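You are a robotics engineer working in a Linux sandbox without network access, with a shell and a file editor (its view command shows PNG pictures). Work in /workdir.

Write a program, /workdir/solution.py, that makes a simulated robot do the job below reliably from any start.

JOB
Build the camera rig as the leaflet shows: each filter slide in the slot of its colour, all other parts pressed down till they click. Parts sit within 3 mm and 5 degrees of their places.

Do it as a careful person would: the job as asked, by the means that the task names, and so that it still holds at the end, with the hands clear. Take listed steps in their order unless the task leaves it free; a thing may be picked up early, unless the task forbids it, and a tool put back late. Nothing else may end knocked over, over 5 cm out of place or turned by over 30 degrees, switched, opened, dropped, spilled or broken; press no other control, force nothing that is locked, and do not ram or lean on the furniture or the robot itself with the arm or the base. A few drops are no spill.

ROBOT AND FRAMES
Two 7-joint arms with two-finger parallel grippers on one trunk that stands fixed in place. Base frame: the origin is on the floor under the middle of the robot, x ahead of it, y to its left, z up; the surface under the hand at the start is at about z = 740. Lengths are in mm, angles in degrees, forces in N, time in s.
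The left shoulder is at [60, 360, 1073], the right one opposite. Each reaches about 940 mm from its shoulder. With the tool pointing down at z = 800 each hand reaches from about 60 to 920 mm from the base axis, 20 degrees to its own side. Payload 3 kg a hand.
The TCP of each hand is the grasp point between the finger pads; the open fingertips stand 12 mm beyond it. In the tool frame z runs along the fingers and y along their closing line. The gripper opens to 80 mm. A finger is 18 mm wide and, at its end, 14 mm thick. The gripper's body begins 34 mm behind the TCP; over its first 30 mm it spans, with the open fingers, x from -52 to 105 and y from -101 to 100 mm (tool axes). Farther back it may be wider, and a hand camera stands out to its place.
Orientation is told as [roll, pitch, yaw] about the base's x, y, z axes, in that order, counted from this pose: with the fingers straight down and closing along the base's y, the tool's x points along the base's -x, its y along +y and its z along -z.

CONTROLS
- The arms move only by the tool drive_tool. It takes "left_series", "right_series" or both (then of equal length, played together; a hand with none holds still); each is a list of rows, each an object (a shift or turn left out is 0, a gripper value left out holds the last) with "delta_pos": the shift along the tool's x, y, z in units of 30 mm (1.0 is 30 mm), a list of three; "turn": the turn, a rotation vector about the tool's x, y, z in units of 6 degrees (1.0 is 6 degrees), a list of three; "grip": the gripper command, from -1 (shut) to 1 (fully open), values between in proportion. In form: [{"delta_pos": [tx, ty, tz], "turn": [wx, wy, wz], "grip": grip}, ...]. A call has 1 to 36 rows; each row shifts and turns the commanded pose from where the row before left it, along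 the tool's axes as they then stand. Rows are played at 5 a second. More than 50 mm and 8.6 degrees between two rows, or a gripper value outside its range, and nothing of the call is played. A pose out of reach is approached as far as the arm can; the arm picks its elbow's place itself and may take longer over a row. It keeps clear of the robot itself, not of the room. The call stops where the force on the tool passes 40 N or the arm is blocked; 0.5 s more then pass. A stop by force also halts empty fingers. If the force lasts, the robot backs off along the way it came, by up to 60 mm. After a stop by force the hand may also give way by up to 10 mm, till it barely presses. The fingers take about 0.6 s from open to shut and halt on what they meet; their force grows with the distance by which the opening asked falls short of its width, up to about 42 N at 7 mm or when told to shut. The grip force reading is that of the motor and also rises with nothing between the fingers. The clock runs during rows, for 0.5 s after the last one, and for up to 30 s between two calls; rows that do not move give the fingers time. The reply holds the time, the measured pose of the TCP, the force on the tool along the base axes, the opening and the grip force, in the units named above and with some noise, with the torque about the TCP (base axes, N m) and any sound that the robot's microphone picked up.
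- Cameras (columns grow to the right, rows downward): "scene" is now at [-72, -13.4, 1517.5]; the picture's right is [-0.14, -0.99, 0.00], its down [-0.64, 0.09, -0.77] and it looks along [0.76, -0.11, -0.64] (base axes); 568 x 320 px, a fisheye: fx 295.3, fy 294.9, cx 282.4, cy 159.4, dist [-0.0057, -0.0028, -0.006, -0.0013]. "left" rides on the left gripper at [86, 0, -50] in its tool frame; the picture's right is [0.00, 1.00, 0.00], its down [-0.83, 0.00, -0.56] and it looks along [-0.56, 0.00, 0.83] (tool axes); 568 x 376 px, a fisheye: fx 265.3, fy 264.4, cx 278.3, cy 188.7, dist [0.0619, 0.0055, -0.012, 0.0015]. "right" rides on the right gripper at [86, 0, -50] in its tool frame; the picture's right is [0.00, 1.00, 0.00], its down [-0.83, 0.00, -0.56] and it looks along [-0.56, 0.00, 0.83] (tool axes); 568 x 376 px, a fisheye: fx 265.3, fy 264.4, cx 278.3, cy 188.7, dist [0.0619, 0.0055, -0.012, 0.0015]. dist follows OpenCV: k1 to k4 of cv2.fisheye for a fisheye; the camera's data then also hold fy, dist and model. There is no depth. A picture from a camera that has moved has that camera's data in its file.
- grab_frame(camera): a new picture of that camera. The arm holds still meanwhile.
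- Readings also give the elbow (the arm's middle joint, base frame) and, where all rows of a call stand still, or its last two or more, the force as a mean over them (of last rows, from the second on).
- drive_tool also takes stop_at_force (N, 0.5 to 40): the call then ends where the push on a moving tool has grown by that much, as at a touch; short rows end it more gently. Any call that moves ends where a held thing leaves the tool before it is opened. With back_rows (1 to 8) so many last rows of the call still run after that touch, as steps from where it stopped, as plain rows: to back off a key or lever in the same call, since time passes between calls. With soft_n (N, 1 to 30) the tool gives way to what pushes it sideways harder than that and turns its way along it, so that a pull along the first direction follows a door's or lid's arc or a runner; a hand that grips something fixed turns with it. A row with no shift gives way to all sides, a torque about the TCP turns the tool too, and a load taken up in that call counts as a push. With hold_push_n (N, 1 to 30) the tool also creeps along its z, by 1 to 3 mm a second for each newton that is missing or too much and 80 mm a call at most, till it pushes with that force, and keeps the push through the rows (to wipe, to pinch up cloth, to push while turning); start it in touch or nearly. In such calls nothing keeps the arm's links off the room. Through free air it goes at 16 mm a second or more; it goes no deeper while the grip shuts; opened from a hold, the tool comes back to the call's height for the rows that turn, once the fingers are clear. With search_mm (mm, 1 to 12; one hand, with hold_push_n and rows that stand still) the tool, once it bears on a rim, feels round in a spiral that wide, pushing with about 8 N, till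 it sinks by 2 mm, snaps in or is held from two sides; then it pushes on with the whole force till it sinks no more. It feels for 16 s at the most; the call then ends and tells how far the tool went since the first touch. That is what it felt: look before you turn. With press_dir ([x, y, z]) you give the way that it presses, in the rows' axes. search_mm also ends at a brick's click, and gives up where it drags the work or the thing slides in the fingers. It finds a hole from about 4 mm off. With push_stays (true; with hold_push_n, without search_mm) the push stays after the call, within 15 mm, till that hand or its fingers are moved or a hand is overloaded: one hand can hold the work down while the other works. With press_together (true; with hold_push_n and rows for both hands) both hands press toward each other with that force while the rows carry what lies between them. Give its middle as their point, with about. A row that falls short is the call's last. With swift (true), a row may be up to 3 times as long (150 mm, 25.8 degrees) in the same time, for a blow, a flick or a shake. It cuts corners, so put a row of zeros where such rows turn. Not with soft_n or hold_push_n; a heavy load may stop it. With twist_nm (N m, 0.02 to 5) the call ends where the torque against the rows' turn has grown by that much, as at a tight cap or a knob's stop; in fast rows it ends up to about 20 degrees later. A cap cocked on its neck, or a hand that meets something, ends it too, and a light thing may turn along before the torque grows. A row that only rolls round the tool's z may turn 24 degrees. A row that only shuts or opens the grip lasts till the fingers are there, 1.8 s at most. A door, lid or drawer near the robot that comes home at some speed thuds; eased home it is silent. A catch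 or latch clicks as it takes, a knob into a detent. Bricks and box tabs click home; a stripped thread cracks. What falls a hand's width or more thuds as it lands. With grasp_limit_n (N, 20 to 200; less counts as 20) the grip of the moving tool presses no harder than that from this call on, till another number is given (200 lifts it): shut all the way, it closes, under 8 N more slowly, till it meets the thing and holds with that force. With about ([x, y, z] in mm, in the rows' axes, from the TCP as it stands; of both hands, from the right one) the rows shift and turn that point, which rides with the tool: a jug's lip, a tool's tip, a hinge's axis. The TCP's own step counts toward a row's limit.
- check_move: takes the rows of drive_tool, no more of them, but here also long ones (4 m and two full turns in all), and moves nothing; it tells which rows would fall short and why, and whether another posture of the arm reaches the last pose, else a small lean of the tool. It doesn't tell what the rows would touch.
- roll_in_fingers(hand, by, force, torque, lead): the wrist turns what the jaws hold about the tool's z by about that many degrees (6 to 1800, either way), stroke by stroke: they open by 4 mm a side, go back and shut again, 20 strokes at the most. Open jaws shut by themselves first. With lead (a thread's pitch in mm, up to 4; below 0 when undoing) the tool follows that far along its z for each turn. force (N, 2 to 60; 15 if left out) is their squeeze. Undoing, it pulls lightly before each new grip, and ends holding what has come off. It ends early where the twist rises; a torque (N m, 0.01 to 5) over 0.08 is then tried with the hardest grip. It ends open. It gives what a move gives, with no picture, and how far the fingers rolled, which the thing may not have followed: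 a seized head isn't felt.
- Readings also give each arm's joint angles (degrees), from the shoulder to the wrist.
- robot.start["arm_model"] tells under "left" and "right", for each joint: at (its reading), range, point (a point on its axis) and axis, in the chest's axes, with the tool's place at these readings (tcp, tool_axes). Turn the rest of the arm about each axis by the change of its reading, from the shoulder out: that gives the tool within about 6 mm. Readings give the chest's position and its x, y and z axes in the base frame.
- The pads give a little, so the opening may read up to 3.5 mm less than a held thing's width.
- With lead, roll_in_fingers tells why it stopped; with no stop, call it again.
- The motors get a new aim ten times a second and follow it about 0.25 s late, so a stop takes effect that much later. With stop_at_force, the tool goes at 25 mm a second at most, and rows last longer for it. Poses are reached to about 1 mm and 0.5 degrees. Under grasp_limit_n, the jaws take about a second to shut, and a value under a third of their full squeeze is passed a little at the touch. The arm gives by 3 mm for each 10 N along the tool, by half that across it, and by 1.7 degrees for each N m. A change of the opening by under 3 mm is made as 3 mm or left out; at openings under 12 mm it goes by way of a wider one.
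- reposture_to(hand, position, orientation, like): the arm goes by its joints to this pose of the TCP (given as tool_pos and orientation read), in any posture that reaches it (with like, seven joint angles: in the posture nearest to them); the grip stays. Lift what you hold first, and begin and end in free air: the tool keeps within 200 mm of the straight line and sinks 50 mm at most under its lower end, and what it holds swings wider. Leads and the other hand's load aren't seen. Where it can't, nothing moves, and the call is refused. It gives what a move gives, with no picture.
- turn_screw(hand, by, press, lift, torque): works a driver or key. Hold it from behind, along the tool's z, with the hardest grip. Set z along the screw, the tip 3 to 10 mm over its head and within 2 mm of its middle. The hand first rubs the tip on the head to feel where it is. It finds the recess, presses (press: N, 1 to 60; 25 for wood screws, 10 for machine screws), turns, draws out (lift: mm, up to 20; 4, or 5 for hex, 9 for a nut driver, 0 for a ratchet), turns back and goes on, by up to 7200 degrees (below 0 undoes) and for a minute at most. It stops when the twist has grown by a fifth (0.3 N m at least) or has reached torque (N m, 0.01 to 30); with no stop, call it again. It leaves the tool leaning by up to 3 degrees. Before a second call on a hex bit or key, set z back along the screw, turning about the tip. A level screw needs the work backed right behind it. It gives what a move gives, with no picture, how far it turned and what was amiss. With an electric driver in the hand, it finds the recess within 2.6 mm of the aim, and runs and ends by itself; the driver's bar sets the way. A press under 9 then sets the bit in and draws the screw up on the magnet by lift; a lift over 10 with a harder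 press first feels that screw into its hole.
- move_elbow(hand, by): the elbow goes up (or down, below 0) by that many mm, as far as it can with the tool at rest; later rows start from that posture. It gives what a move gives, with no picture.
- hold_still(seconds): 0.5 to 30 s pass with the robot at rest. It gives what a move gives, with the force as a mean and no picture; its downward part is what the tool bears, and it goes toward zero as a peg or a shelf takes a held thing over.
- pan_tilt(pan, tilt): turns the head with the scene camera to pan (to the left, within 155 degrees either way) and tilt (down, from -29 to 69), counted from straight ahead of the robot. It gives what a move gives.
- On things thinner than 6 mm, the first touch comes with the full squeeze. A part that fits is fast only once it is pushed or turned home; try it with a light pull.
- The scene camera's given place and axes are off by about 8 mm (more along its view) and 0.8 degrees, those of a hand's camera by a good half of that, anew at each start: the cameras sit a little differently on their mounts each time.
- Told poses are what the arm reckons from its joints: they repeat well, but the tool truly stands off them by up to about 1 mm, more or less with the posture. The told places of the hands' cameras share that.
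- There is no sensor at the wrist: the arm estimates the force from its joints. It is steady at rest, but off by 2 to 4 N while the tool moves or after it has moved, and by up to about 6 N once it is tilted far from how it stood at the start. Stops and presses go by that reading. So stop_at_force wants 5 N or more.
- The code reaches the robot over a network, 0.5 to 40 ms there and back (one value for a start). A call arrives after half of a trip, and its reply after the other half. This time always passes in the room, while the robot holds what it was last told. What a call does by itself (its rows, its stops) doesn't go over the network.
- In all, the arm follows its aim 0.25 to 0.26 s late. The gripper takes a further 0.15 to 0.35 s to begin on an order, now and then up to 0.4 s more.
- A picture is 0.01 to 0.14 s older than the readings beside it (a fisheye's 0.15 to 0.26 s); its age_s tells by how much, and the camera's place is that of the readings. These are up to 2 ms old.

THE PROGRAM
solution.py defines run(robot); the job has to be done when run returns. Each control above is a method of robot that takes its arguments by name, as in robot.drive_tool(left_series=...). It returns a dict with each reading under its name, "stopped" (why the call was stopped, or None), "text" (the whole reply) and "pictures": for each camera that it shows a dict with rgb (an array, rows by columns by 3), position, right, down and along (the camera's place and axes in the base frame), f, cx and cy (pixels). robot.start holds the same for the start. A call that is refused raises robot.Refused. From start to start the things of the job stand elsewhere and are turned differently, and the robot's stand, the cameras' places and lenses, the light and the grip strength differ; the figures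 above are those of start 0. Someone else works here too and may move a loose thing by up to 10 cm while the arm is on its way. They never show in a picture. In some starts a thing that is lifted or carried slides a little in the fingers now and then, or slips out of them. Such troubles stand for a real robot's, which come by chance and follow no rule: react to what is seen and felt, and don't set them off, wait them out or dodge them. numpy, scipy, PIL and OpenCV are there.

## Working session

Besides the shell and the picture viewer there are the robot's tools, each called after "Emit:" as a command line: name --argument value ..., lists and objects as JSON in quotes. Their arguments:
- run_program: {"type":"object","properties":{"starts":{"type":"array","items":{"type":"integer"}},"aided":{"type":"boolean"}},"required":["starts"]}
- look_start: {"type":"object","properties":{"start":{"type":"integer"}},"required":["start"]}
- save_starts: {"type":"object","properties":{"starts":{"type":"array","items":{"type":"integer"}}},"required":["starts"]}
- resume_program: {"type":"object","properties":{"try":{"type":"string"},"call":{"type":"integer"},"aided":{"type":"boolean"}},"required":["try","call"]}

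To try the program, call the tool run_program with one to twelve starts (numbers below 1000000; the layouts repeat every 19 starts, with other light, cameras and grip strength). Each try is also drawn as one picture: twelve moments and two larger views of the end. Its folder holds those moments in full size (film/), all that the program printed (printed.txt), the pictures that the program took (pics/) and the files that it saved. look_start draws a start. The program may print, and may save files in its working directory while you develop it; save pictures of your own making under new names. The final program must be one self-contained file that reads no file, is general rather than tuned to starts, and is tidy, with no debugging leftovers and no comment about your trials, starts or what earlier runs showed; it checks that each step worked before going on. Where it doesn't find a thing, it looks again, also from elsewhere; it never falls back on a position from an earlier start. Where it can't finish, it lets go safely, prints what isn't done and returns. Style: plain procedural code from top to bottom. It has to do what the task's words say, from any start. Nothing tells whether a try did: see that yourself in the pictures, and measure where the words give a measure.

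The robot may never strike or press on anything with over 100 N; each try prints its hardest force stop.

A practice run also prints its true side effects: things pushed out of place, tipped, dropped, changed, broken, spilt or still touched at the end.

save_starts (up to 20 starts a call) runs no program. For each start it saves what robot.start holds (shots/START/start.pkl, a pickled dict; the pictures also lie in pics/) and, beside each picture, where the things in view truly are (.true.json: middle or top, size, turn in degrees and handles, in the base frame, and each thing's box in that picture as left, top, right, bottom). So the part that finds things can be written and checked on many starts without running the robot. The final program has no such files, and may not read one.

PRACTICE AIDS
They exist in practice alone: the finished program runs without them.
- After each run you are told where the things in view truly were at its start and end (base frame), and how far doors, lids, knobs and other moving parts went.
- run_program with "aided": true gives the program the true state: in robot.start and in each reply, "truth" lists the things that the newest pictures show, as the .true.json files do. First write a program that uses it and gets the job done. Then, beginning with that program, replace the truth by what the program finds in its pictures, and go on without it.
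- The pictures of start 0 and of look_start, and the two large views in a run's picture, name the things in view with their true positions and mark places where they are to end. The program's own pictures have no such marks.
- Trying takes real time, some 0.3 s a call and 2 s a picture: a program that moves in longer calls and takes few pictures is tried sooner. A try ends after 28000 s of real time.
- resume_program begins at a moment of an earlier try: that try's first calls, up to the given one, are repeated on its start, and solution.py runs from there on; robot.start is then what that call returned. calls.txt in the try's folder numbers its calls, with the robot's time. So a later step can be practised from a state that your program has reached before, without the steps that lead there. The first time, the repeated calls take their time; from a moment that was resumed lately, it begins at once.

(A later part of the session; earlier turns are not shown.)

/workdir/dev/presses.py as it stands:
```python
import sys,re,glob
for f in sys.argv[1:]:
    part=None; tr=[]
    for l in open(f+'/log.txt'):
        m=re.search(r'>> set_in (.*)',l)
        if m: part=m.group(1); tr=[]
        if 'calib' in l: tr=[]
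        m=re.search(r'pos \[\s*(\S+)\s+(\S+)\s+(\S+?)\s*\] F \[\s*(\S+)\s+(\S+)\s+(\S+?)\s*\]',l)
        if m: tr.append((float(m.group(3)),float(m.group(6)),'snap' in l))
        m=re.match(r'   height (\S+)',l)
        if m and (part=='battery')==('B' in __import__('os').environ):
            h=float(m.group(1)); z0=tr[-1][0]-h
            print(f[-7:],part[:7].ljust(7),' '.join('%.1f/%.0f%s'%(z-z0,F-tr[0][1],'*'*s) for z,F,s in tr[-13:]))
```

View /workdir/runs/018_start34/film.png

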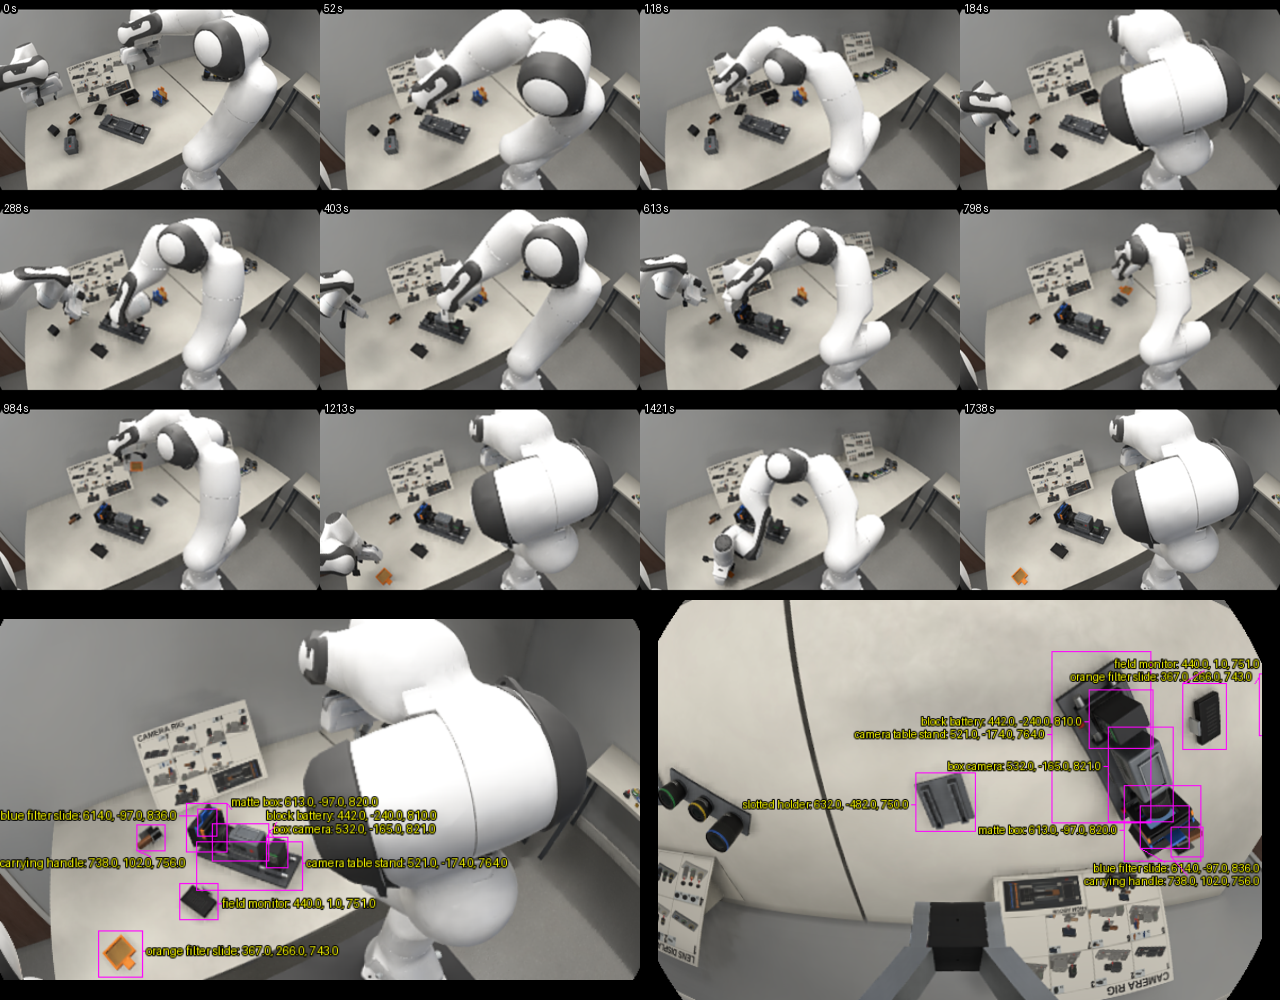

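View /workdir/runs/018_start38/film.png

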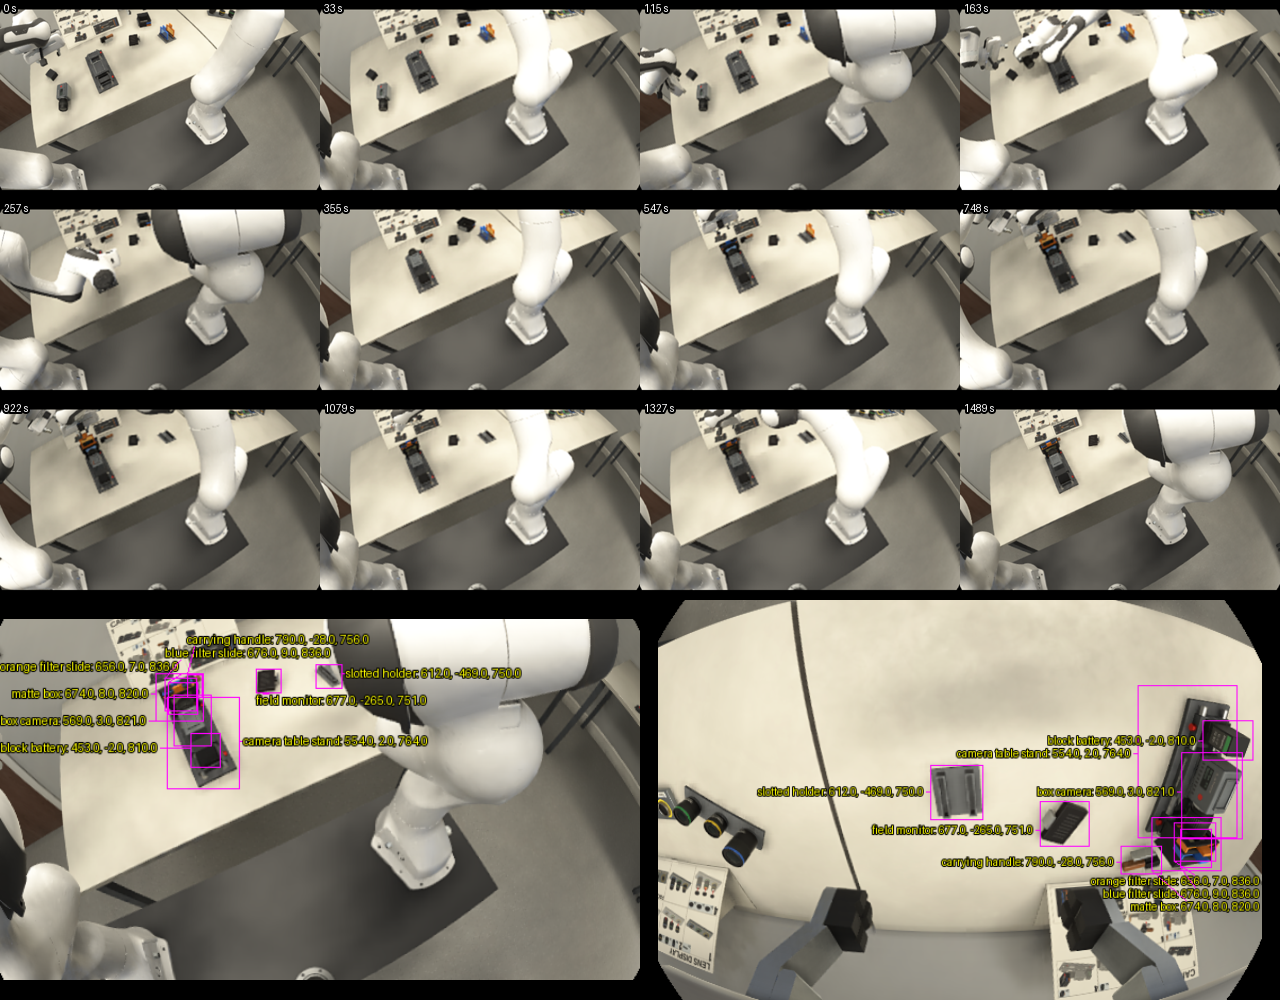

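```bash
cd /workdir; grep -vE "drive_tool \{\}  pos|calib|locate|POSTURE" runs/018_start34/log.txt | awk '/#584/{f=1} f' | grep -v "w 80.[01] g 0\|w 79.[0-9] g 0" | head -110 | cut -c1-190
```

```text
   #584 find orange slide True 1.51/1.50/1.23 1 places [ 673.2 -577.9  743.3] err [0.2 0.1 0.3] tilt 90
   route orange slide 0 NONE
   #584 t848 >> fetch orange slide
   #584 t848 >> draw_near orange slide
   #589 t859 right drive_tool {} grip pos [ 656.8 -602.9  844. ] F [2.4 1.6 3. ] T [-49.  45.  11.] w 0.0 g 23 | 
   #596 t870 right drive_tool {'hold_push_n': 7}  pos [ 632.6 -576.9  760.4] F [4.1 0.1 5.6] T [ 4. 47. 12.] w 0.0 g 23 | 
   #601 MOVED orange filter slide [673.0, -578.0, 743.0] 31.0 90 -> [633.0, -579.0, 743.0] 31.0 90
   #605 find orange slide True 1.51/1.51/1.23 1 places [ 633.6 -578.7  743.4] err [0.6 0.3 0.4] tilt 90
   route orange slide 0 NONE
   #605 t882 >> fetch orange slide
no hand gets at the orange slide; trying again
   #615 find orange slide True 1.50/1.50/1.22 1 places [ 633.9 -578.7  743.2] err [0.9 0.3 0.2] tilt 90
   route orange slide 0 NONE
   #615 t898 >> fetch orange slide
no hand gets at the orange slide; trying again
   #624 find orange slide True 1.56/1.56/1.27 1 places [ 633.7 -578.7  743.3] err [0.7 0.3 0.3] tilt 90
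   route orange slide 0 NONE
   #624 t912 >> fetch orange slide
no hand gets at the orange slide; trying again
   #633 find orange slide True 1.51/1.51/1.23 1 places [ 633.7 -578.7  743.4] err [0.7 0.3 0.4] tilt 90
   route orange slide 0 NONE
   #633 t927 >> fetch orange slide
no hand gets at the orange slide; trying again
   #643 find orange slide True 1.52/1.52/1.24 1 places [ 633.9 -578.8  743.6] err [0.9 0.2 0.6] tilt 90
   route orange slide 0 NONE
   #643 t943 >> fetch orange slide
no hand gets at the orange slide; trying again
   #651 find orange slide True 1.55/1.55/1.27 1 places [ 633.7 -578.4  743.7] err [0.7 0.6 0.7] tilt 90
   route orange slide 3 NONE
   #651 t957 >> fetch orange slide
   #651 t957 >> pick_up orange slide
   #653 t965 right drive_tool {} grip pos [ 666.6 -559.1  844.7] F [1.7 2.4 0.8] T [-27.  28. -10.] w 37.6 g 0 | 
   #655 track r orange slide 0.42/0.45 W167 d [-0.6 -0.1  0.8] [-0.   0.  -0.1] err [0.1 0.4 1.5] tilt 90
   #657 track r orange slide 0.40/0.41 W164 d [-0.1  0.2 -0. ] [ 0.  -0.   0.1] err [0.  0.6 1.5] tilt 90
   #658 t970 right drive_tool {'stop_at_force': 10}  pos [ 665.9 -558.   754.8] F [ 1.  -0.2  2.4] T [-5. 25.  0.] w 37.6 g 0 | 
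   #659 t971 right drive_tool {} grip pos [ 666.  -557.9  755. ] F [ 0.9 -0.1  2.8] T [-5. 22.  2.] w 27.0 g 31 | 
   #662 track r orange slide 0.28/0.30/0.05/0.05/0.14/0.15/0.06/0.06 W146 d [-0.3  0.1 -0.2] [0.2 0.4 0.6] err [0.1 0.5 1.4] tilt 90
   route orange slide 1 NONE
   #662 t974 >> put_down orange slide
   route orange slide 4 NONE
   route orange slide 6 NONE
   route orange slide 5 NONE
   route orange slide 8 NONE
   route orange slide 7 NONE
   route orange slide 5 NONE
   route orange slide 6 NONE
   route orange slide 7 NONE
   route orange slide 4 NONE
   route orange slide 5 NONE
   route orange slide 7 NONE
   route orange slide 7 NONE
   #674 t1001 right drive_tool {} grip pos [364.9 141.  754.9] F [1.8 2.8 1.9] T [-26.  27.   0.] w 37.8 g 0 | 
   #686 find orange slide True 1.50/1.50/1.27 1 places [398.5 160.8 745. ] err [-0.5  0.8  2. ] tilt 90
   route orange slide 3 NONE
   #686 t1018 >> fetch orange slide
   #686 t1018 >> draw_near orange slide
   #691 t1031 left drive_tool {} grip pos [388.3 139.8 845.9] F [ 0.7 -1.9 -0.4] T [ 14.  -5. -10.] w 0.0 g 22 | 
   #699 t1046 left drive_tool {'hold_push_n': 7}  pos [358.2 289.2 760.1] F [ 1.5 -2.7  6.6] T [  3. -12.   5.] w 0.0 g 21 | 
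   #705 MOVED orange filter slide [399.0, 160.0, 743.0] -150.0 90 -> [353.0, 282.0, 743.0] -150.0 90
   #709 find orange slide True 1.47/1.47/1.25 1 places [352.4 282.4 745.7] err [-0.6  0.4  2.7] tilt 90
   route orange slide 0 NONE
   #709 t1059 >> fetch orange slide
   #709 t1059 >> draw_near orange slide
   #715 t1076 right drive_tool {} grip pos [342.1 261.6 846.1] F [0.9 1.  2.1] T [-19.  15. -16.] w 0.0 g 24 | 
   #724 t1092 right drive_tool {'hold_push_n': 7}  pos [346.  160.1 760.4] F [0.4 1.5 4.6] T [-28.  30.  16.] w 0.0 g 25 | 
   #731 REFUSED it found no way there; nothing moved left [-76.7  53.6 106.7 163.9 -61.   21.4   4.8] -> [-87.8  71.3  99.1 166.7 -77.9  63.9   6. ] other [-54.9 -37.1  32.7 140.6  19.7  73.
   #734 REFUSED it found no way there; nothing moved left [-104.2   71.6   99.5  161.6  -71.    61.4    2.6] -> [-87.8  71.3  99.1 166.7 -77.9  63.9   6. ] other [-54.8 -37.1  32.7 140.6  19
   #737 REFUSED it found no way there; nothing moved left [-88.2  77.7  91.7 158.4 -56.5  24.5  -1.4] -> [-87.8  71.3  99.1 166.7 -77.9  63.9   6. ] other [-54.9 -37.1  32.6 140.6  19.7  73.
   #740 REFUSED it found no way there; nothing moved left [-66.5  72.8  86.4 158.7 -64.8  41.5  24.5] -> [-87.8  71.3  99.1 166.7 -77.9  63.9   6. ] other [-54.9 -37.1  32.6 140.6  19.7  73.
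   #743 MOVED orange filter slide [353.0, 282.0, 743.0] -150.0 90 -> [341.0, 154.0, 743.0] -150.0 90
   #745 REFUSED it found no way there; nothing moved left [-77.1  51.7 106.  162.6 -67.7  59.4  49.2] -> [-78.3  57.5 107.1 166.8 -77.   62.2  93. ] other [-54.8 -37.1  32.6 140.6  19.7  73.
   #746 REFUSED it found no way there; nothing moved left [-77.1  51.7 106.  162.6 -67.7  59.4  49.2] -> [-68.2  50.  110.6 164.  -73.3  63.4  62.5] other [-54.8 -37.1  32.6 140.6  19.7  73.
   #749 REFUSED it found no way there; nothing moved left [-68.4  53.3  91.9 147.5 -44.7  37.1  80. ] -> [-78.3  57.5 107.1 166.8 -77.   62.2  93. ] other [-54.8 -37.1  32.6 140.6  19.7  73.
   #752 REFUSED it found no way there; nothing moved left [-91.6  51.5  75.7 116.9 -41.   69.5  98.5] -> [-78.3  57.5 107.1 166.8 -77.   62.2  93. ] other [-54.8 -37.1  32.6 140.6  19.7  73.
   #755 find orange slide True 1.38/1.38/1.17 1 places [340.6 154.1 745.6] err [-0.4  0.1  2.6] tilt 90
   route orange slide 3 NONE
   #755 t1127 >> fetch orange slide
   #755 t1127 >> draw_near orange slide
   #762 t1144 right drive_tool {} grip pos [321.2 142.4 846.1] F [2.  0.7 2. ] T [-25.  35.   2.] w 0.0 g 24 | 
   #770 t1156 right drive_tool {'hold_push_n': 7}  pos [341.6 118.2 760.2] F [1.5 1.6 8.3] T [-38.  46.  -1.] w 0.0 g 24 | 
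   #777 MOVED orange filter slide [341.0, 154.0, 743.0] -150.0 90 -> [335.0, 115.0, 743.0] -150.0 90
   #783 find orange slide True 1.39/1.39/1.18 1 places [334.  115.9 745. ] err [-1.   0.9  2. ] tilt 90
   route orange slide 3 NONE
   #783 t1174 >> fetch orange slide
   #783 t1174 >> draw_near orange slide
   #788 t1187 left drive_tool {} grip pos [315.9  80.1 839.3] F [-0.5 -0.1 -0.6] T [-15. -25.  -4.] w 0.0 g 22 | 
   #796 t1202 left drive_tool {'hold_push_n': 7}  pos [362.2 245.  760.9] F [ 0.  -4.7  6.9] T [  8. -15.  12.] w 0.0 g 22 | 
   #802 MOVED orange filter slide [335.0, 115.0, 743.0] -150.0 90 -> [358.0, 241.0, 743.0] -150.0 90
   #806 find orange slide True 1.45/1.45/1.23 1 places [357.2 240.7 745.2] err [-0.8 -0.3  2.2] tilt 90
   route orange slide 0 NONE
   #806 t1216 >> fetch orange slide
   #806 t1216 >> draw_near orange slide
   #812 t1231 right drive_tool {} grip pos [348.  219.  845.5] F [1.5 1.  1.6] T [-18.  24.  -1.] w 0.0 g 24 | 
   #820 t1246 right drive_tool {'hold_push_n': 7}  pos [347.4 118.8 760.4] F [0.  1.1 5.2] T [-14.  33.  -1.] w 0.0 g 24 | 
   #827 MOVED orange filter slide [358.0, 241.0, 743.0] -150.0 90 -> [343.0, 113.0, 743.0] -150.0 90
   #833 find orange slide True 1.43/1.43/1.22 1 places [342.5 114.1 745. ] err [-0.5  1.1  2. ] tilt 90
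   route orange slide 3 NONE
   #833 t1266 >> fetch orange slide
   #833 t1266 >> draw_near orange slide
   #838 t1277 left drive_tool {} grip pos [324.2  78.7 839.7] F [-0.8 -1.1  0. ] T [ -5. -47. -16.] w 0.0 g 24 | 
   #846 t1293 left drive_tool {'hold_push_n': 7}  pos [370.6 244.2 760.7] F [ 0.1 -2.7  6.5] T [-18. -31.  -1.] w 0.0 g 24 | 
   #852 MOVED orange filter slide [343.0, 113.0, 743.0] -150.0 90 -> [367.0, 240.0, 743.0] -150.0 90
   #856 find orange slide True 1.49/1.49/1.26 1 places [365.9 239.6 745.8] err [-1.1 -0.4  2.8] tilt 90
   route orange slide 3 NONE
   #856 t1305 >> fetch orange slide
   #856 t1305 >> draw_near orange slide
   #861 t1319 right drive_tool {} grip pos [355.9 218.9 846.4] F [ 2.1 -0.7  1. ] T [-12.  20.  10.] w 0.0 g 24 | 
   #870 t1335 right drive_tool {'hold_push_n': 7}  pos [353.8 118.1 760.2] F [2.2 1.9 7.1] T [-33.  26.  -2.] w 0.0 g 24 | 
   #877 MOVED orange filter slide [367.0, 240.0, 743.0] -150.0 90 -> [349.0, 112.0, 743.0] -150.0 90
   #882 find orange slide True 1.42/1.42/1.21 1 places [348.4 112.5 745. ] err [-0.6  0.5  2. ] tilt 90
```

```bash
cd /workdir; grep -vE "drive_tool \{\}  pos|calib|locate|POSTURE" runs/018_start38/log.txt | awk '/off blue/{f=1} f' | grep -v "w 80.[01] g 0\|w 79.[0-9] g 0" | head -100 | cut -c1-190
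```

```text
off blue slide [1.2 0.4] [123.1   0.5  46.8   1. ]
   #382 find orange slide True 1.38/1.38 1 places [ 615.4 -492.7  794.8] err [0.4 0.3 0.8] tilt 0
   route orange slide 20 cost 5.0 right [ 0.  0. 94.] o49 c2.2 -> right [ 0.  0. 94.] o49 c2.8 tilt 0
   #382 t562 >> pick_up orange slide
   #385 t567 right drive_tool {} grip pos [ 616.4 -492.7  929.6] F [ 0.   0.  -0.9] T [18. -3. 13.] w 48.9 g 0 | 
   #387 track r orange slide 0.57/0.52 W83 d [-0.7  0.3  0.1] [ 0.1 -0.   0.2] err [-0.3  0.6  0.9] tilt 0
   #389 track r orange slide 0.57/0.60 W105 d [-0.3  0.   0.4] [-0.  -0.2 -0. ] err [-0.6  0.7  1.4] tilt 0
   #390 t572 right drive_tool {'stop_at_force': 10}  pos [ 614.2 -492.5  840.3] F [ 3.6 -0.1  0.7] T [24. 39. 31.] w 48.9 g 0 | 
   #391 t574 right drive_tool {} grip pos [ 614.2 -492.6  840.1] F [ 3.  -0.5  1.1] T [27. 36. 29.] w 27.3 g 31 | 
   #393 t576 LOST in drive_tool [array([ 430. ,  468.3, 1121.1]), array([ 614.3, -492.8,  866. ])] []
the orange slide has left the fingers; trying again
   #405 find orange slide True 1.46/1.46 1 places [ 614.7 -492.4  795.3] err [-0.3  0.6  1.3] tilt 0
   route orange slide 20 cost 4.9 right [ 0.  0. 94.] o49 c2.1 -> right [ 0.  0. 94.] o49 c2.8 tilt 0
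   #405 t592 >> pick_up orange slide
   #407 t596 right drive_tool {} grip pos [ 614.8 -491.6  930.4] F [ 0.7 -0.7 -0.7] T [22.  0. 14.] w 48.9 g 0 | 
   #409 track r orange slide 0.63/0.66 W83 d [-0.5 -0.3 -0. ] [ 0.1 -0.   0.1] err [-0.7  0.2  1.3] tilt 0
   #411 track r orange slide 0.55/0.58 W103 d [-0.1  0.3  0.1] [ 0.1 -0.1 -0.1] err [-0.9  0.6  1.4] tilt 0
   #412 t601 right drive_tool {'stop_at_force': 10}  pos [ 614.4 -493.1  841.4] F [ 1.4 -0.4 -0.4] T [19. 11. 26.] w 48.9 g 0 | 
   #413 t603 right drive_tool {} grip pos [ 613.9 -493.   841.3] F [ 0.1 -0.6 -0.5] T [26.  6. 13.] w 27.3 g 31 | 
   #414 t604 LOST in drive_tool [array([ 429.9,  468.3, 1121.1]), array([ 613.7, -492.3,  865.3])] []
the orange slide has left the fingers; trying again
   #426 find orange slide True 1.40/1.39 1 places [ 614.8 -492.5  795.2] err [-0.2  0.5  1.2] tilt 0
   route orange slide 20 cost 5.0 right [ 0.  0. 94.] o49 c2.2 -> right [ 0.  0. 94.] o49 c2.8 tilt 0
   #426 t620 >> pick_up orange slide
   #428 t625 right drive_tool {} grip pos [ 615.  -491.5  930.2] F [ 0.7 -0.4 -1.5] T [22. 14. 17.] w 48.9 g 0 | 
   #430 track r orange slide 0.61/0.63 W82 d [-0.3 -0.1  0. ] [ 0.1 -0.   0.1] err [-0.4  0.4  1.3] tilt 0
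   #432 track r orange slide 0.52/0.55 W102 d [-0.2  0.3  0.3] [ 0.1 -0.1  0. ] err [-0.6  0.6  1.5] tilt 0
   #433 t630 right drive_tool {'stop_at_force': 10}  pos [ 614.5 -491.4  840. ] F [ 2.3 -0.5 -0.6] T [25. 27. 17.] w 48.9 g 0 | 
   #434 t631 right drive_tool {} grip pos [ 614.5 -491.4  840.2] F [ 2.4 -0.3 -0.7] T [24. 28. 17.] w 27.3 g 31 | 
   #437 track r orange slide 0.63/0.64 W127 d [-0.4 -0.1 -0.1] [-0.1 -0.1 -0. ] err [-1.2  0.3  1.6] tilt 0
   route orange slide 1 cost 2.6 right [ 1. -1. 94.] o49 c0.0 -> right [ 1. -1. 94.] o49 c2.6 tilt 0
   #437 t634 >> set_in orange slide
   #447 track lr stand 0.43/0.44 W509+301 d [-0.2  0.3 -0.6] [-0.   0.1 -0. ] err [-1.1  0.4  0.5] tilt 0
   #447 track lr orange slide 0.48/0.48 W87+140 d [-0.3 -0.1 -2.8] [0.1 0.5 0.1] err [-0.6 -1.3  1.1] tilt 1
   #450 track lr stand 0.39/0.39 W498+278 d [-0.5  0.3 -0.2] [-0.  0. -0.] err [-1.6  0.6  0.4] tilt 0
   #450 track lr orange slide 0.50/0.54 W84+144 d [-0.1 -0.3 -0.7] [ 0.   0.3 -0. ] err [-0.7 -0.8  7. ] tilt 0
   height 6.6696032194578265 [-1.5 -0.5 15.6]
   #479 track lr stand 0.38/0.38 W497+284 d [-0.2 -0.  -0.1] [-0.  -0.  -0.1] err [-1.7  0.5  0.3] tilt 0
   #479 track lr orange slide 0.50/0.50 W83+146 d [-0.3  0.2  0.1] [0.2 0.2 0.1] err [-1.5 -0.8  6.5] tilt 0
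   height 7.080234441831863 [-1.3 -2.  12.7]
   #506 track lr stand 0.38/0.39 W496+284 d [0.1 0.3 0. ] [-0. -0.  0.] err [-1.5  0.5  0.3] tilt 0
   #506 track lr orange slide 0.51/0.51 W85+144 d [-0.1 -0.3  0.2] [-0.1  0.1  0.1] err [-0.5 -0.9  7.2] tilt 0
   height 7.346368401071686 [ 0.2 -2.3 12.5]
   #532 track lr stand 0.38/0.38 W496+286 d [ 0.1  0.2 -0.1] [-0.  0. -0.] err [-1.3  0.5  0.2] tilt 0
   #532 track lr orange slide 0.45/0.45 W80+144 d [ 0.5 -0.1 -3.5] [-0.1 -0.5  0.2] err [-0.7 -0.4  7. ] tilt 1
   height 7.313251711247744 [-1.8 -0.3 12.7]
   #561 track lr stand 0.39/0.39 W490+288 d [-0.3  0.1 -0.1] [-0.  0. -0.] err [-1.5  0.4  0.2] tilt 0
   #561 track lr orange slide 0.49/0.49 W86+147 d [-0.2 -0.1  0.1] [-0.   0.1 -0. ] err [-0.9 -0.5  6.8] tilt 0
   height 7.430785931105106 [-2.7 -1.5 13.2]
   #590 track lr stand 0.39/0.39 W491+288 d [-0.1  0.3  0.2] [-0.  0.  0.] err [-1.5  0.6  0.4] tilt 0
   #590 track lr orange slide 0.53/0.53 W81+145 d [0.2 0.3 0.3] [ 0.5 -0.1  0.1] err [-1.3 -0.2  6.8] tilt 0
   height 7.491161089086177 [-1.1 -2.9 13.7]
   #618 track lr stand 0.38/0.38 W490+288 d [-0.1 -0.1 -0.3] [-0.  0. -0.] err [-1.6  0.3  0.1] tilt 0
   #618 track lr orange slide 0.50/0.43 W83+144 d [ 0.  -0.1 -0.3] [ 0.  -0.4  0.1] err [-0.9 -1.4  6.7] tilt 0
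   height 7.236441430238187 [-0.5  0.7 13.8]
   #646 track lr stand 0.39/0.39 W491+288 d [-0.   0.3  0.1] [-0. -0.  0.] err [-1.5  0.5  0.3] tilt 0
   #646 track lr orange slide 0.51/0.51 W86+145 d [0.1 0.2 0. ] [0.3 0.1 0.1] err [-0.6 -0.4  7.3] tilt 0
   height 6.720911496706549 [-3.5 -1.7 14.3]
   #676 track lr stand 0.38/0.38 W490+287 d [-0.1  0.1 -0. ] [-0. -0. -0.] err [-1.6  0.4  0.3] tilt 0
   #676 track lr orange slide 0.52/0.52 W86+148 d [ 0.1 -0.   0.4] [ 0.1 -0.2  0. ] err [-1.2 -1.   7. ] tilt 0
   height 6.865847779209162 [-0.1 -2.2 13.5]
   #704 track lr stand 0.38/0.38 W491+287 d [ 0.1  0.2 -0.1] [-0.  0.  0.] err [-1.5  0.5  0.2] tilt 0
   #704 track lr orange slide 0.50/0.50 W86+146 d [ 0.1 -0.   0.1] [ 0.  -0.2  0. ] err [-1.  -0.7  6.4] tilt 1
   height 6.795097670904511 [-2.3 -0.5 13.3]
the orange slide did not go home; trying again
   route orange slide 1 cost 2.2 right [  1.  -1. 101.] o49 c0.0 -> right [  1.  -1. 101.] o49 c2.2 tilt 1
   #730 t985 >> set_in orange slide
   #739 track lr stand 0.45/0.45 W503+296 d [0.3 0.  0.2] [ 0. -0.  0.] err [-1.   0.3  0.5] tilt 0
   #739 track lr orange slide 0.56/0.57 W76+143 d [-0.5  0.1 -5.1] [0.2 0.6 0.2] err [-0.1 -0.5  1. ] tilt 1
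   #742 track lr stand 0.39/0.39 W487+292 d [-0.1 -0.  -0.1] [ 0.  0. -0.] err [-1.1  0.3  0.5] tilt 0
   #742 track lr orange slide 0.55/0.55 W73+147 d [ 0.2 -0.1  0. ] [ 0.1 -0.1 -0.1] err [-0.7 -0.8  1.6] tilt 0
   height 1.048149043452213 [-0.7 -2.4  7.2]
   #768 t1030 right drive_tool {} grip pos [655.8   7.3 894.7] F [ 2.1 -0.5 -1.1] T [21. 28. 22.] w 48.9 g 0 | 
   #772 track lr stand 0.45/0.46 W501+467 d [-0.  -0.1  0.1] [ 0.  -0.1 -0.1] err [-1.1  0.1  0.6] tilt 0
   #772 track lr orange slide 0.66/0.66 W40+51 d [-0.8 -0.2  0.2] [0.1 0.  0.1] err [-0.6 -0.9  1.2] tilt 0
off orange slide [1.  0.6] [102.   -0.7  47.7   1. ]
   #786 find handle True 1.40/1.40/0.98 1 places [ 780.8 -115.7  756.8] err [-0.2  0.3  0.8] tilt 90
   route handle 13 cost 10.7 right [16.  8. 24.] o71 c2.9 -> left [-18.   0.  37.] o44 c1.6 tilt 30
   #786 t1056 >> pick_up handle
   #790 t1062 right drive_tool {} grip pos [770.6 -80.8 855.3] F [ 2.3 -0.9 -1.7] T [21. 53. 21.] w 71.0 g 0 | 
   #792 track r handle 0.52/0.51 W127 d [-1.1 -0.  -0.1] [-0.1  0.   0.3] err [-1.4  0.3  0.7] tilt 90
   #794 track r handle 0.42/0.43 W150 d [ 0.3 -0.6 -0.2] [-0.  -0.   0.1] err [-1.  -0.4  0.5] tilt 90
   #795 t1067 right drive_tool {'stop_at_force': 10}  pos [774.  -95.6 766.6] F [ 2.1 -0.8 -1.9] T [24. 24. 24.] w 71.0 g 0 | 
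   #796 t1069 right drive_tool {} grip pos [774.1 -95.6 766.8] F [ 2.1 -0.1 -1.1] T [19. 21. 25.] w 48.9 g 31 | 
   #799 track r handle 0.50/0.50 W132 d [-0.7 -0.   1.2] [-0.4  0.   0.1] err [-0.5 -0.   1.5] tilt 90
   route handle 1 cost 7.8 right [17.  7. 25.] o71 c0.0 -> left [-18.   0.  37.] o44 c1.6 tilt 30
   #799 t1072 >> hand_over handle
   #801 t1077 LOST in reposture_to [array([ 429.4,  467.6, 1121.4]), array([698.8,  58.2, 997.9])] ['heard: thud']
the handle has left the fingers; trying again
   #810 find handle False 0.71/0.70/0.69 1 places  
   #810 find handle True 1.58/1.07/1.00 3 places [791.3  13.1 756.3] err [0.3 0.1 0.3] tilt 90
   #821 find handle True 1.50/1.49/1.05 1 places [790.9  12.3 757.6] err [-0.1 -0.7  1.6] tilt 90
   route handle 0 NONE
   #821 t1108 >> fetch handle
   #821 t1108 >> draw_near handle
   #827 t1121 right drive_tool {} grip pos [769.6   2.1 847.6] F [-0.1  0.2 -0.8] T [ 7.  5. 19.] w 72.9 g 0 | 
   #829 track r handle 0.38/0.41 W179 d [ 0.5 -0.4 -0.5] [ 0.  -0.1  0.3] err [ 0.4 -1.1  1.1] tilt 90
   #831 track r handle 0.33/0.35 W199 d [-0.5 -0.5  0. ] [ 0.1 -0.1 -0.4] err [-0.1 -1.6  1.2] tilt 90
   #832 t1127 right drive_tool {'stop_at_force': 10}  pos [768.4   8.4 757.5] F [ 1.8 -1.6  0.4] T [26. 31. 33.] w 72.9 g 0 | 
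   #833 t1129 right drive_tool {} grip pos [768.4   8.3 757.5] F [ 1.8 -1.8  0.6] T [25. 32. 33.] w 55.6 g 31 | 
```

```bash
cd /workdir; grep -vE "calib|POSTURE" runs/018_start38/log.txt | awk '/#833/{f=1} f' | head -14 | cut -c1-190; echo; grep -vE "drive_tool \{\}  pos|locate|POSTURE" runs/018_start26/log.txt | awk '/off camera/{f=1} f' | grep -v "w 80.[01] g 0\|w 79.[0-9] g 0" | head -40 | cut -c1-220;  B=1 python3 dev/presses.py runs/018_start26 | cut -c1-200
```

```text
   #833 t1129 right drive_tool {} grip pos [768.4   8.3 757.5] F [ 1.8 -1.8  0.6] T [25. 32. 33.] w 55.6 g 31 | 
   #837 t1135 right drive_tool {} grip pos [766.5 -31.2 757.5] F [ 0.8 -1.3 -2.5] T [34.  4. 25.] w 72.6 g 0 | 
   #839 t1137 >> locate handle
   #851 find handle True 1.47/1.47/1.00 1 places [790.4 -28.  756.5] err [0.4 0.  0.5] tilt 90
   route handle 0 NONE
   #851 t1153 >> fetch handle
no hand gets at the handle; trying again
   #851 t1153 >> locate handle
   #859 find handle True 1.42/1.42/1.00 1 places [790.3 -27.9 756.7] err [0.3 0.1 0.7] tilt 90
   route handle 0 NONE
   #859 t1166 >> fetch handle
no hand gets at the handle; trying again
   #859 t1166 >> locate handle
   #867 find handle True 1.43/1.43/1.01 1 places [790.4 -28.  756.6] err [0.4 0.  0.6] tilt 90

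off camera [0.4 0.6] [-10.2   0.1  43.    1. ]
   #296 find battery True 1.56/1.55/1.55 1 places [762.3 212.7 759.4] err [1.3 0.7 1.4] tilt 90
   route battery 32 cost 8.7 left [ 0.  0. 14.] o63 c2.1 -> right [ 5.  0. 56.] o74 c1.0 tilt 0
   #296 t426 >> pick_up battery
   #300 t432 left drive_tool {} grip pos [742.2 214.9 849.3] F [ 0.5  2.4 -0.3] T [-26.  -2.  -7.] w 63.0 g 0 | 
   #302 track l battery 0.80/0.83 W101 d [ 0.4  0.1 -0.3] [-0.  -0.   0.1] err [1.7 0.8 1.1] tilt 90
   #304 track l battery 0.76/0.77 W108 d [ 0.3  0.2 -0.1] [-0.1 -0.1 -0.1] err [2.1 1.1 1.1] tilt 90
   #305 t437 left drive_tool {'stop_at_force': 10}  pos [742.5 216.4 758.5] F [ 1.2  1.2 -0.1] T [ -2.  20. -19.] w 63.0 g 0 | 
   #306 t439 left drive_tool {} grip pos [742.4 216.1 758.5] F [ 0.3  1.6 -1.5] T [ -5.  15. -23.] w 51.8 g 40 | 
   #309 track l battery 0.76/0.80 W42 d [ 0.4 -0.5  0.3] [-0.4 -0.8  0.1] err [ 2.2 -0.1  1.3] tilt 90
   route battery 1 cost 6.6 left [ 1.  0. 13.] o63 c0.0 -> right [ 5.  0. 56.] o74 c1.0 tilt 0
   #309 t442 >> hand_over battery
   #315 track l battery 0.53/0.59 W37 d [ 0.1 -0.4 -0.4] [ 0.9 -0.   0.2] err [ 0.2 -0.4  1.3] tilt 130
   #318 t456 right drive_tool {} grip pos [592.  113.  992.7] F [-1.2 -0.3  0.5] T [42. -1. 12.] w 74.0 g 0 | 
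   #320 track r battery 0.99/0.99 W35 d [-0.3 -0.4 -0.1] [ 0.  -0.1  0.2] err [-0.1 -1.2  1.7] tilt 130
   #322 track r battery 0.96/0.98 W42 d [ 0.2  0.  -0.1] [-0.2  0.   0. ] err [ 0.1 -1.2  1.6] tilt 130
   #323 t461 right drive_tool {'stop_at_force': 10}  pos [598.7 180.  933.6] F [-0.8 -1.4  0.7] T [31. -1. 19.] w 74.0 g 0 | 
   #324 t464 right drive_tool {} grip pos [599.  180.  933.6] F [-0.7 -2.   0.6] T [66. -8. 31.] w 51.8 g 40 | 
   #325 t465 left drive_tool {} grip pos [602.1 215.1 909.8] F [ 0.3  1.7 -1.5] T [-24.   6. -15.] w 62.8 g 0 | 
   #330 track r battery 0.73/0.73 W86 d [ 0.3 -0.  -1.2] [-1.2 -0.  -0.2] err [ 0.2 -1.5 -0.1] tilt 130
   route battery 1 cost 1.0 right [ 4. -0. 56.] o74 c0.0 -> right [ 4. -0. 56.] o74 c1.0 tilt 1
   #330 t472 >> set_in battery
   #341 track lr stand 0.49/0.50 W531+240 d [ 0.7 -0.3 -1.2] [-0.   0.1 -0.1] err [ 0.4 -0.   0.3] tilt 0
   #341 track lr battery 0.55/0.55 W51+92 d [-0.  -0.1 -0. ] [-0.3 -0.2 -0.1] err [ 0.3 -0.5  1.2] tilt 179
   calib stand err [0.3 0.  0.3] tilt 0 battery err [ 0.4 -0.2  1. ] tilt 179 [ 0.1  0.2  0.2 -0.   0.   0. ] [ 0.2 -0.2  0.2  0.   0.   0. ]
   #344 track lr stand 0.45/0.45 W510+64 d [ 0.1  0.5 -0.1] [ 0.  0. -0.] err [0.4 0.5 0.2] tilt 0
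   #344 track lr battery 0.66/0.68 W43+37 d [-0.1 -0.1  0.2] [ 0.   0.1 -0.2] err [ 0.4 -0.3  0.9] tilt 179
   calib stand err [0.4 0.6 0.3] tilt 0 battery err [ 0.4 -0.2  0.8] tilt 179 [ 0.   0.   0.1 -0.  -0.   0. ] [ 0.1 -0.1  0.1  0.   0.  -0. ]
   height 1.5700155284549737 [-2.2 -1.6 36.1]
   #368 track lr stand 0.45/0.45 W511+63 d [0.  0.1 0.1] [0. 0. 0.] err [0.4 0.6 0.3] tilt 0
   #368 track lr battery 0.67/0.67 W43+36 d [-0.  -0.1 -0. ] [-0.  0.  0.] err [ 0.1 -0.   1.4] tilt 179
   calib stand err [0.3 0.6 0.3] tilt 0 battery err [0.1 0.  1.3] tilt 179 [ 0.   0.1 -0.  -0.  -0.   0. ] [ 0.  -0.1  0.1  0.   0.  -0. ]
   height 1.127284246903855 [-3.7 -1.1 36.2]
   #392 track lr stand 0.45/0.45 W511+62 d [ 0.1 -0.3 -0.2] [0. 0. 0.] err [0.4 0.3 0.1] tilt 0
   #392 track lr battery 0.69/0.69 W44+39 d [-0.1 -0.2  0.3] [-0.2 -0.  -0. ] err [-0.2 -0.2  1.4] tilt 179
   calib stand err [0.4 0.3 0.1] tilt 0 battery err [-0.2 -0.1  1.3] tilt 179 [ 0.   0.   0.1 -0.   0.   0. ] [ 0.1 -0.1  0.   0.   0.  -0. ]
   height 1.483459059743609 [-3.3 -1.8 34.7]
   #416 track lr stand 0.45/0.45 W510+62 d [-0.   0.2 -0. ] [-0.  0.  0.] err [0.4 0.5 0.1] tilt 0
   #416 track lr battery 0.71/0.71 W42+38 d [-0.  -0.1  0. ] [-0.1 -0.1  0.1] err [ 0.1 -0.1  1.3] tilt 179
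   calib stand err [0.4 0.5 0.1] tilt 0 battery err [ 0.1 -0.1  1.2] tilt 179 [-0.  0.  0. -0. -0.  0.] [ 0.  -0.   0.1  0.   0.  -0. ]
start26 battery 7.2/0 4.9/2 3.0/1 1.9/2 1.8/7 1.8/10 1.8/14 1.7/18 1.7/21 1.6/26 1.6/29 1.6/33 1.6/36
start26 battery 6.5/1 4.8/0 3.1/0 1.4/2 1.4/6 1.3/11 1.3/14 1.3/18 1.2/22 1.2/25 1.1/29 1.1/32 1.1/36
start26 battery 7.3/-0 4.5/-1 3.0/1 2.0/4 1.9/5 1.8/9 1.7/12 1.7/16 1.7/20 1.6/24 1.7/27 1.6/31 1.5/35
start26 battery 17.3/0 15.7/0 14.9/4 14.8/9 14.8/12
start26 battery 17.4/0 15.9/1 15.7/6 15.5/8 15.0/12 14.7/15
start26 battery 8.2/1 6.0/2 4.7/3 2.3/2 1.9/6 1.9/10 1.8/14 1.8/17 1.8/21 1.7/25 1.7/29 1.7/33 1.6/36
start26 battery 7.4/0 5.4/0 3.0/0 1.8/1 1.8/6 1.7/10 1.7/13 1.7/15 1.6/19 1.6/24 1.6/26 1.4/31 1.4/34
start26 battery 17.4/0 15.5/-0 15.0/4 14.9/9 14.9/12
start26 battery 9.3/1 7.9/2 5.4/1 3.3/1 1.5/2 1.5/7 1.4/11 1.4/16 1.3/19 1.3/23 1.5/26 1.4/30 1.4/33
start26 battery 17.3/0 15.7/2 15.6/6 15.5/10 15.4/14
start26 battery 6.8/1 5.0/1 2.5/1 1.2/2 1.1/6 1.0/10 1.0/14 1.0/18 0.9/19 0.9/24 0.8/28 0.8/31 1.0/35
start26 battery 6.7/-1 5.2/-1 2.7/-0 1.0/0 0.9/5 0.9/7 0.8/11 0.8/15 0.8/19 0.7/23 0.7/26 0.6/30 0.5/33
start26 battery 6.9/0 4.9/0 3.0/0 1.2/1 1.0/6 1.0/9 1.0/13 1.0/16 1.0/20 1.0/23 1.0/27 0.9/30 0.9/34
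start26 battery 17.1/0 15.0/0 14.2/3 14.1/9 14.1/11 14.0/14
start26 battery 7.6/-0 5.0/0 3.3/1 1.5/0 1.0/5 0.9/9 0.9/14 0.9/17 0.8/21 0.8/25 0.7/28 0.7/32 0.7/36
start26 battery 6.7/1 5.8/1 3.1/0 1.7/2 1.3/4 1.3/9 1.2/14 1.2/17 0.9/21 0.9/24 0.8/29 0.8/32 0.6/35
start26 battery 16.6/0 15.0/-0 13.9/4 13.7/6 13.6/10 13.5/14
start26 battery 17.2/0 14.8/1 14.5/4 14.4/9 14.2/14
start26 battery 7.0/0 5.3/-0 4.1/1 1.2/0 1.2/4 1.0/8 1.0/12 0.9/15 0.9/20 1.0/23 1.0/27 0.9/30 0.9/34
start26 battery 17.3/0 15.5/1 15.1/4 14.9/9 14.8/13
start26 battery 10.2/2 7.8/2 5.1/1 3.8/2 1.9/2 1.7/6 1.7/11 1.7/14 1.7/18 1.6/22 1.6/26 1.5/30 1.5/33
start26 battery 6.7/0 5.2/0 2.5/0 2.0/4 2.0/7 1.6/10 1.6/15 1.6/18 1.5/22 1.5/25 1.4/30 1.4/32 1.4/36
start26 battery 7.0/-0 5.3/-1 2.5/-1 2.0/2 2.0/6 1.9/10 1.9/14 1.9/17 1.8/21 1.7/25 1.6/29 1.6/33 1.6/36
start26 battery 16.9/0 15.2/2 14.9/6 14.9/8 14.9/13
start26 battery 16.8/0 15.8/2 15.7/6 15.6/11 15.4/14
start26 battery 6.9/0 5.9/1 3.0/-0 1.8/1 1.7/5 1.6/9 1.6/13 1.6/17 1.5/21 1.5/24 1.5/28 1.5/32 1.5/35
start26 battery 17.1/0 15.6/0 15.4/6 15.3/8 14.9/12
start26 battery 17.5/0 15.3/-0 15.2/4 15.1/9 15.0/13
start26 battery 9.0/1 7.6/1 4.6/1 2.7/1 1.7/3 1.7/7 1.6/10 1.6/14 1.6/19 1.5/23 1.5/26 1.4/29 1.3/34
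start26 battery 16.6/0 15.6/2 15.5/6 15.4/10 15.3/13
start26 battery 17.4/0 15.8/0 13.4/-0 12.5/2 12.4/6 12.3/10 12.2/14
start26 battery 16.8/0 15.0/1 13.1/1 12.5/4 10.1/3 9.3/6 6.7/5 5.5/8 5.1/11 4.6/12 1.1/11* 0.8/14 0.7/18
```

```bash
cd /workdir; grep -vE "drive_tool \{\}  pos|locate|POSTURE" runs/018_start44/log.txt | awk '/off handle/{f=1} f' | grep -v "w 80.[01] g 0\|w 79.[0-9] g 0" | head -42 | cut -c1-220;  python3 dev/presses.py runs/018_start44 | cut -c1-200 | grep monitor
```

```text
off handle [1.7 1. ] [-13.5   0.2 114.5   1. ]
   #500 find monitor True 1.65/1.65/1.43 1 places [ 726.2 -191.   748.7] err [ 1.2  0.  -2.3] tilt 94
   route monitor 19 cost 12.2 right [-34.   9.  42.] o69 c4.9 -> left [10.  0. 58.] o38 c1.4 tilt 15
   #500 t702 >> pick_up monitor
   #502 t707 right drive_tool {} grip pos [ 742.8 -248.1  844.1] F [ 2.4 -0.3  2.3] T [-15.  35.  -3.] w 70.4 g 0 | 
   #504 track r monitor 0.79/0.81 W107 d [-0.9  0.4 -0.4] [-0.1 -0.1  0.1] err [ 0.4  0.4 -2.6] tilt 94
   #506 track r monitor 0.75/0.76 W105 d [-0.1  0.1  0.2] [ 0.  -0.1  0. ] err [ 0.3  0.5 -2.5] tilt 94
   #507 t712 right drive_tool {'stop_at_force': 10}  pos [ 733.6 -224.7  758.2] F [ 0.4 -1.1  4.6] T [2. 5. 8.] w 70.4 g 0 | 
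   #508 t714 right drive_tool {} grip pos [ 734.1 -224.8  757.9] F [0.9 0.1 5.4] T [-31.  -6.   6.] w 57.5 g 36 | 
   #511 track r monitor 0.87/0.88 W55 d [-0.1 -0.3  0.4] [ 0.1 -0.   0. ] err [ 0.2  0.6 -1.7] tilt 95
   route monitor 1 cost 7.4 right [-34.  10.  42.] o69 c0.0 -> left [10.  0. 58.] o38 c1.4 tilt 15
   #511 t716 >> hand_over monitor
   #516 track r monitor 0.72/0.76 W46 d [-0.4  0.2 -0.6] [-0.1  0.1  0.1] err [ 0.8  0.7 -2.8] tilt 41
   #519 t728 left drive_tool {} grip pos [529.8  44.1 937.4] F [ 1.1 -0.6 -1. ] T [  2.  -2. -16.] w 37.7 g 0 | 
   #521 track l monitor 0.80/0.81 W70 d [-0.3 -1.8  0.7] [ 0.3 -0.1 -0.1] err [ 0.6 -1.4 -1.4] tilt 41
   #523 track l monitor 0.65/0.88 W73 d [ 0.1 -0.3 -0.3] [ 0.  -0.   0.2] err [ 0.7 -0.7 -1.6] tilt 41
   #524 t733 left drive_tool {'stop_at_force': 10}  pos [550.6 -23.5 880. ] F [0.6 0.3 0.9] T [ -7.   3. -22.] w 37.7 g 0 | 
   #525 t735 left drive_tool {} grip pos [550.6 -23.5 880.1] F [ 0.6 -0.4  0.8] T [27. 15.  4.] w 15.6 g 36 | 
   #526 t737 right drive_tool {} grip pos [585.7 -53.7 888.3] F [ 2.4 -0.8  2.3] T [-24.  14.  26.] w 68.7 g 0 | 
   #531 track l monitor 0.45/0.56 W63 d [-4.2  2.1  3.2] [-0.2 -2.6 -0.5] err [-3.7  0.4  1.2] tilt 41
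   route monitor 1 cost 1.5 left [ 6. -2. 54.] o38 c0.0 -> left [ 6. -2. 54.] o38 c1.5 tilt 13
   #531 t744 >> set_in monitor
   #543 track lr stand 0.55/0.59 W244+570 d [-0.3 -0.1 -1.8] [ 0.2 -0.1 -0. ] err [-0.5  0.5 -1.7] tilt 0
   #543 track lr monitor 0.45/0.48 W56+70 d [ 1.5  1.6 -1.6] [-0.8  0.8 -0.7] err [ 0.3 -1.4 -0.4] tilt 2
   calib stand err [-0.6  0.4 -1.7] tilt 0 monitor err [ 0.6 -1.3 -0.4] tilt 2 [-0.1  0.1  0.   0.  -0.  -0. ] [ 0.1  0.1  0.1 -0.   0.   0. ]
   #546 track lr stand 0.56/0.56 W251+561 d [ 0.3  0.3 -0.1] [ 0. -0. -0.] err [-0.2  0.7 -1.8] tilt 0
   #546 track lr monitor 0.51/0.52 W58+67 d [-0.2 -0.2  0. ] [0.1 0.1 0. ] err [ 1.4 -1.  -0.9] tilt 1
   calib stand err [-0.1  0.7 -1.8] tilt 0 monitor err [ 1.5 -1.1 -0.8] tilt 1 [-0.1 -0.  -0.2  0.  -0.  -0. ] [-0.2 -0.   0.1 -0.  -0.   0. ]
   height 4.918524648198286 [-0.9  0.1 14.8]
   #557 track lr stand 0.56/0.56 W247+560 d [-0.1  0.   0.1] [ 0.  0. -0.] err [-0.3  0.8 -1.7] tilt 0
   #557 track lr monitor 0.55/0.55 W55+67 d [-0.1  0.  -0.2] [ 0.   0.2 -0.1] err [ 0.9 -1.  -0.5] tilt 1
   calib stand err [-0.2  0.7 -1.7] tilt 0 monitor err [ 1.  -1.1 -0.5] tilt 1 [-0.  -0.1 -0.2  0.  -0.  -0. ] [-0.1 -0.   0.1 -0.  -0.   0. ]
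   height 4.693829330414815 [-1.3 -0.6 13.2]
   #568 track lr stand 0.58/0.58 W240+560 d [ 0.1 -0.1 -0. ] [0. 0. 0.] err [-0.1  0.7 -1.7] tilt 0
   #568 track lr monitor 0.56/0.56 W53+68 d [-0.  -0.1  0.1] [ 0.1 -0.   0. ] err [ 1.4 -1.5 -0.2] tilt 1
   calib stand err [-0.   0.7 -1.7] tilt 0 monitor err [ 1.5 -1.5 -0.1] tilt 1 [-0.  -0.  -0.2  0.  -0.  -0. ] [-0.1 -0.   0.1 -0.  -0.   0. ]
   height 4.462618739255731 [ 1.   0.4 12.8]
   #579 track lr stand 0.58/0.58 W239+560 d [-0.1 -0.1 -0.1] [ 0. -0. -0.] err [-0.1  0.6 -1.9] tilt 0
   #579 track lr monitor 0.56/0.55 W55+67 d [-0.1  0.2 -0.1] [0.  0.1 0.1] err [ 0.6 -1.6 -0.2] tilt 1
   calib stand err [-0.1  0.6 -1.9] tilt 0 monitor err [ 0.7 -1.6 -0.2] tilt 1 [-0.   0.  -0.1 -0.  -0.   0. ] [-0.1 -0.1  0.1 -0.   0.   0. ]
   height 4.714617080547214 [-5.4 -1.6 12.3]
   #590 track lr stand 0.57/0.56 W238+559 d [-0.   0.2  0.2] [0. 0. 0.] err [-0.1  0.8 -1.7] tilt 0
start44 monitor 8.3/0 6.6/1 6.1/3 5.5/7 5.3/10 4.9/15
start44 monitor 8.2/0 6.2/0 5.9/2 5.8/6 4.7/8 4.7/13
start44 monitor 8.4/0 7.2/-0 6.1/3 5.5/7 5.5/9 4.5/13
start44 monitor 8.4/0 6.9/2 6.5/5 5.8/6 5.3/10 4.7/12
start44 monitor 7.6/0 6.2/0 5.0/4 4.6/5 4.4/10 4.4/14
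start44 monitor 7.9/0 6.5/0 5.8/3 4.8/4 4.1/7 4.0/10 4.0/16
start44 monitor 7.9/0 5.8/-1 5.0/2 4.9/5 4.6/10 4.5/14
start44 monitor 8.3/0 7.1/2 7.1/5 7.0/9 6.9/14
start44 monitor 8.3/0 6.8/3 6.8/8 6.7/12
start44 monitor 7.7/0 6.6/2 6.5/6 6.5/10 6.5/14
start44 monitor 8.1/0 6.8/1 5.8/4 5.1/5 5.1/9 5.1/14
start44 monitor 7.3/0 6.1/4 5.7/5 4.7/10 4.6/14
start44 monitor 7.7/0 6.8/0 6.0/4 5.8/8 4.9/10 4.7/14
start44 monitor 7.7/0 6.7/1 6.1/4 6.0/8 4.5/9 4.5/14
start44 monitor 7.7/0 6.0/-1 4.8/0 4.6/4 4.5/9 4.5/14
start44 monitor 7.7/0 7.4/2 7.3/7 7.3/10 7.0/15
start44 monitor 7.7/0 5.9/0 5.5/3 4.9/6 4.9/9 4.9/15
start44 monitor 8.3/0 7.4/3 7.3/8 7.2/12
start44 monitor 8.2/0 7.3/3 7.2/6 7.1/12 7.1/14
start44 monitor 7.8/0 6.8/3 5.9/4 5.3/7 5.0/11 4.8/13
start44 monitor 8.2/0 6.2/0 5.7/3 5.5/5 4.6/9 4.5/14
start44 monitor 8.6/0 6.5/1 5.7/3 5.4/6 4.5/10 4.4/14
start44 monitor 8.2/0 6.3/1 5.9/3 5.5/6 4.7/10 4.7/14
start44 monitor 8.0/0 6.3/0 5.7/4 5.5/8 4.5/9 4.5/15
start44 monitor 7.6/0 5.5/-1 5.1/1 4.9/7 4.7/10 4.7/13
start44 monitor 8.2/0 7.2/3 7.1/8 7.0/10 7.0/14
start44 monitor 7.9/0 5.8/1 5.3/2 4.6/6 4.5/9 4.3/14
start44 monitor 8.2/0 7.6/3 7.5/7 7.3/12
start44 monitor 8.1/0 7.4/5 7.3/8 7.2/11 7.1/15
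start44 monitor 8.1/0 6.6/1 6.0/5 5.1/8 5.0/12 4.9/16
start44 monitor 7.2/0 5.7/-1 3.5/-2 2.5/-1 2.2/3 1.5/7 1.4/12 1.3/14 1.0/18 0.5/21*
```

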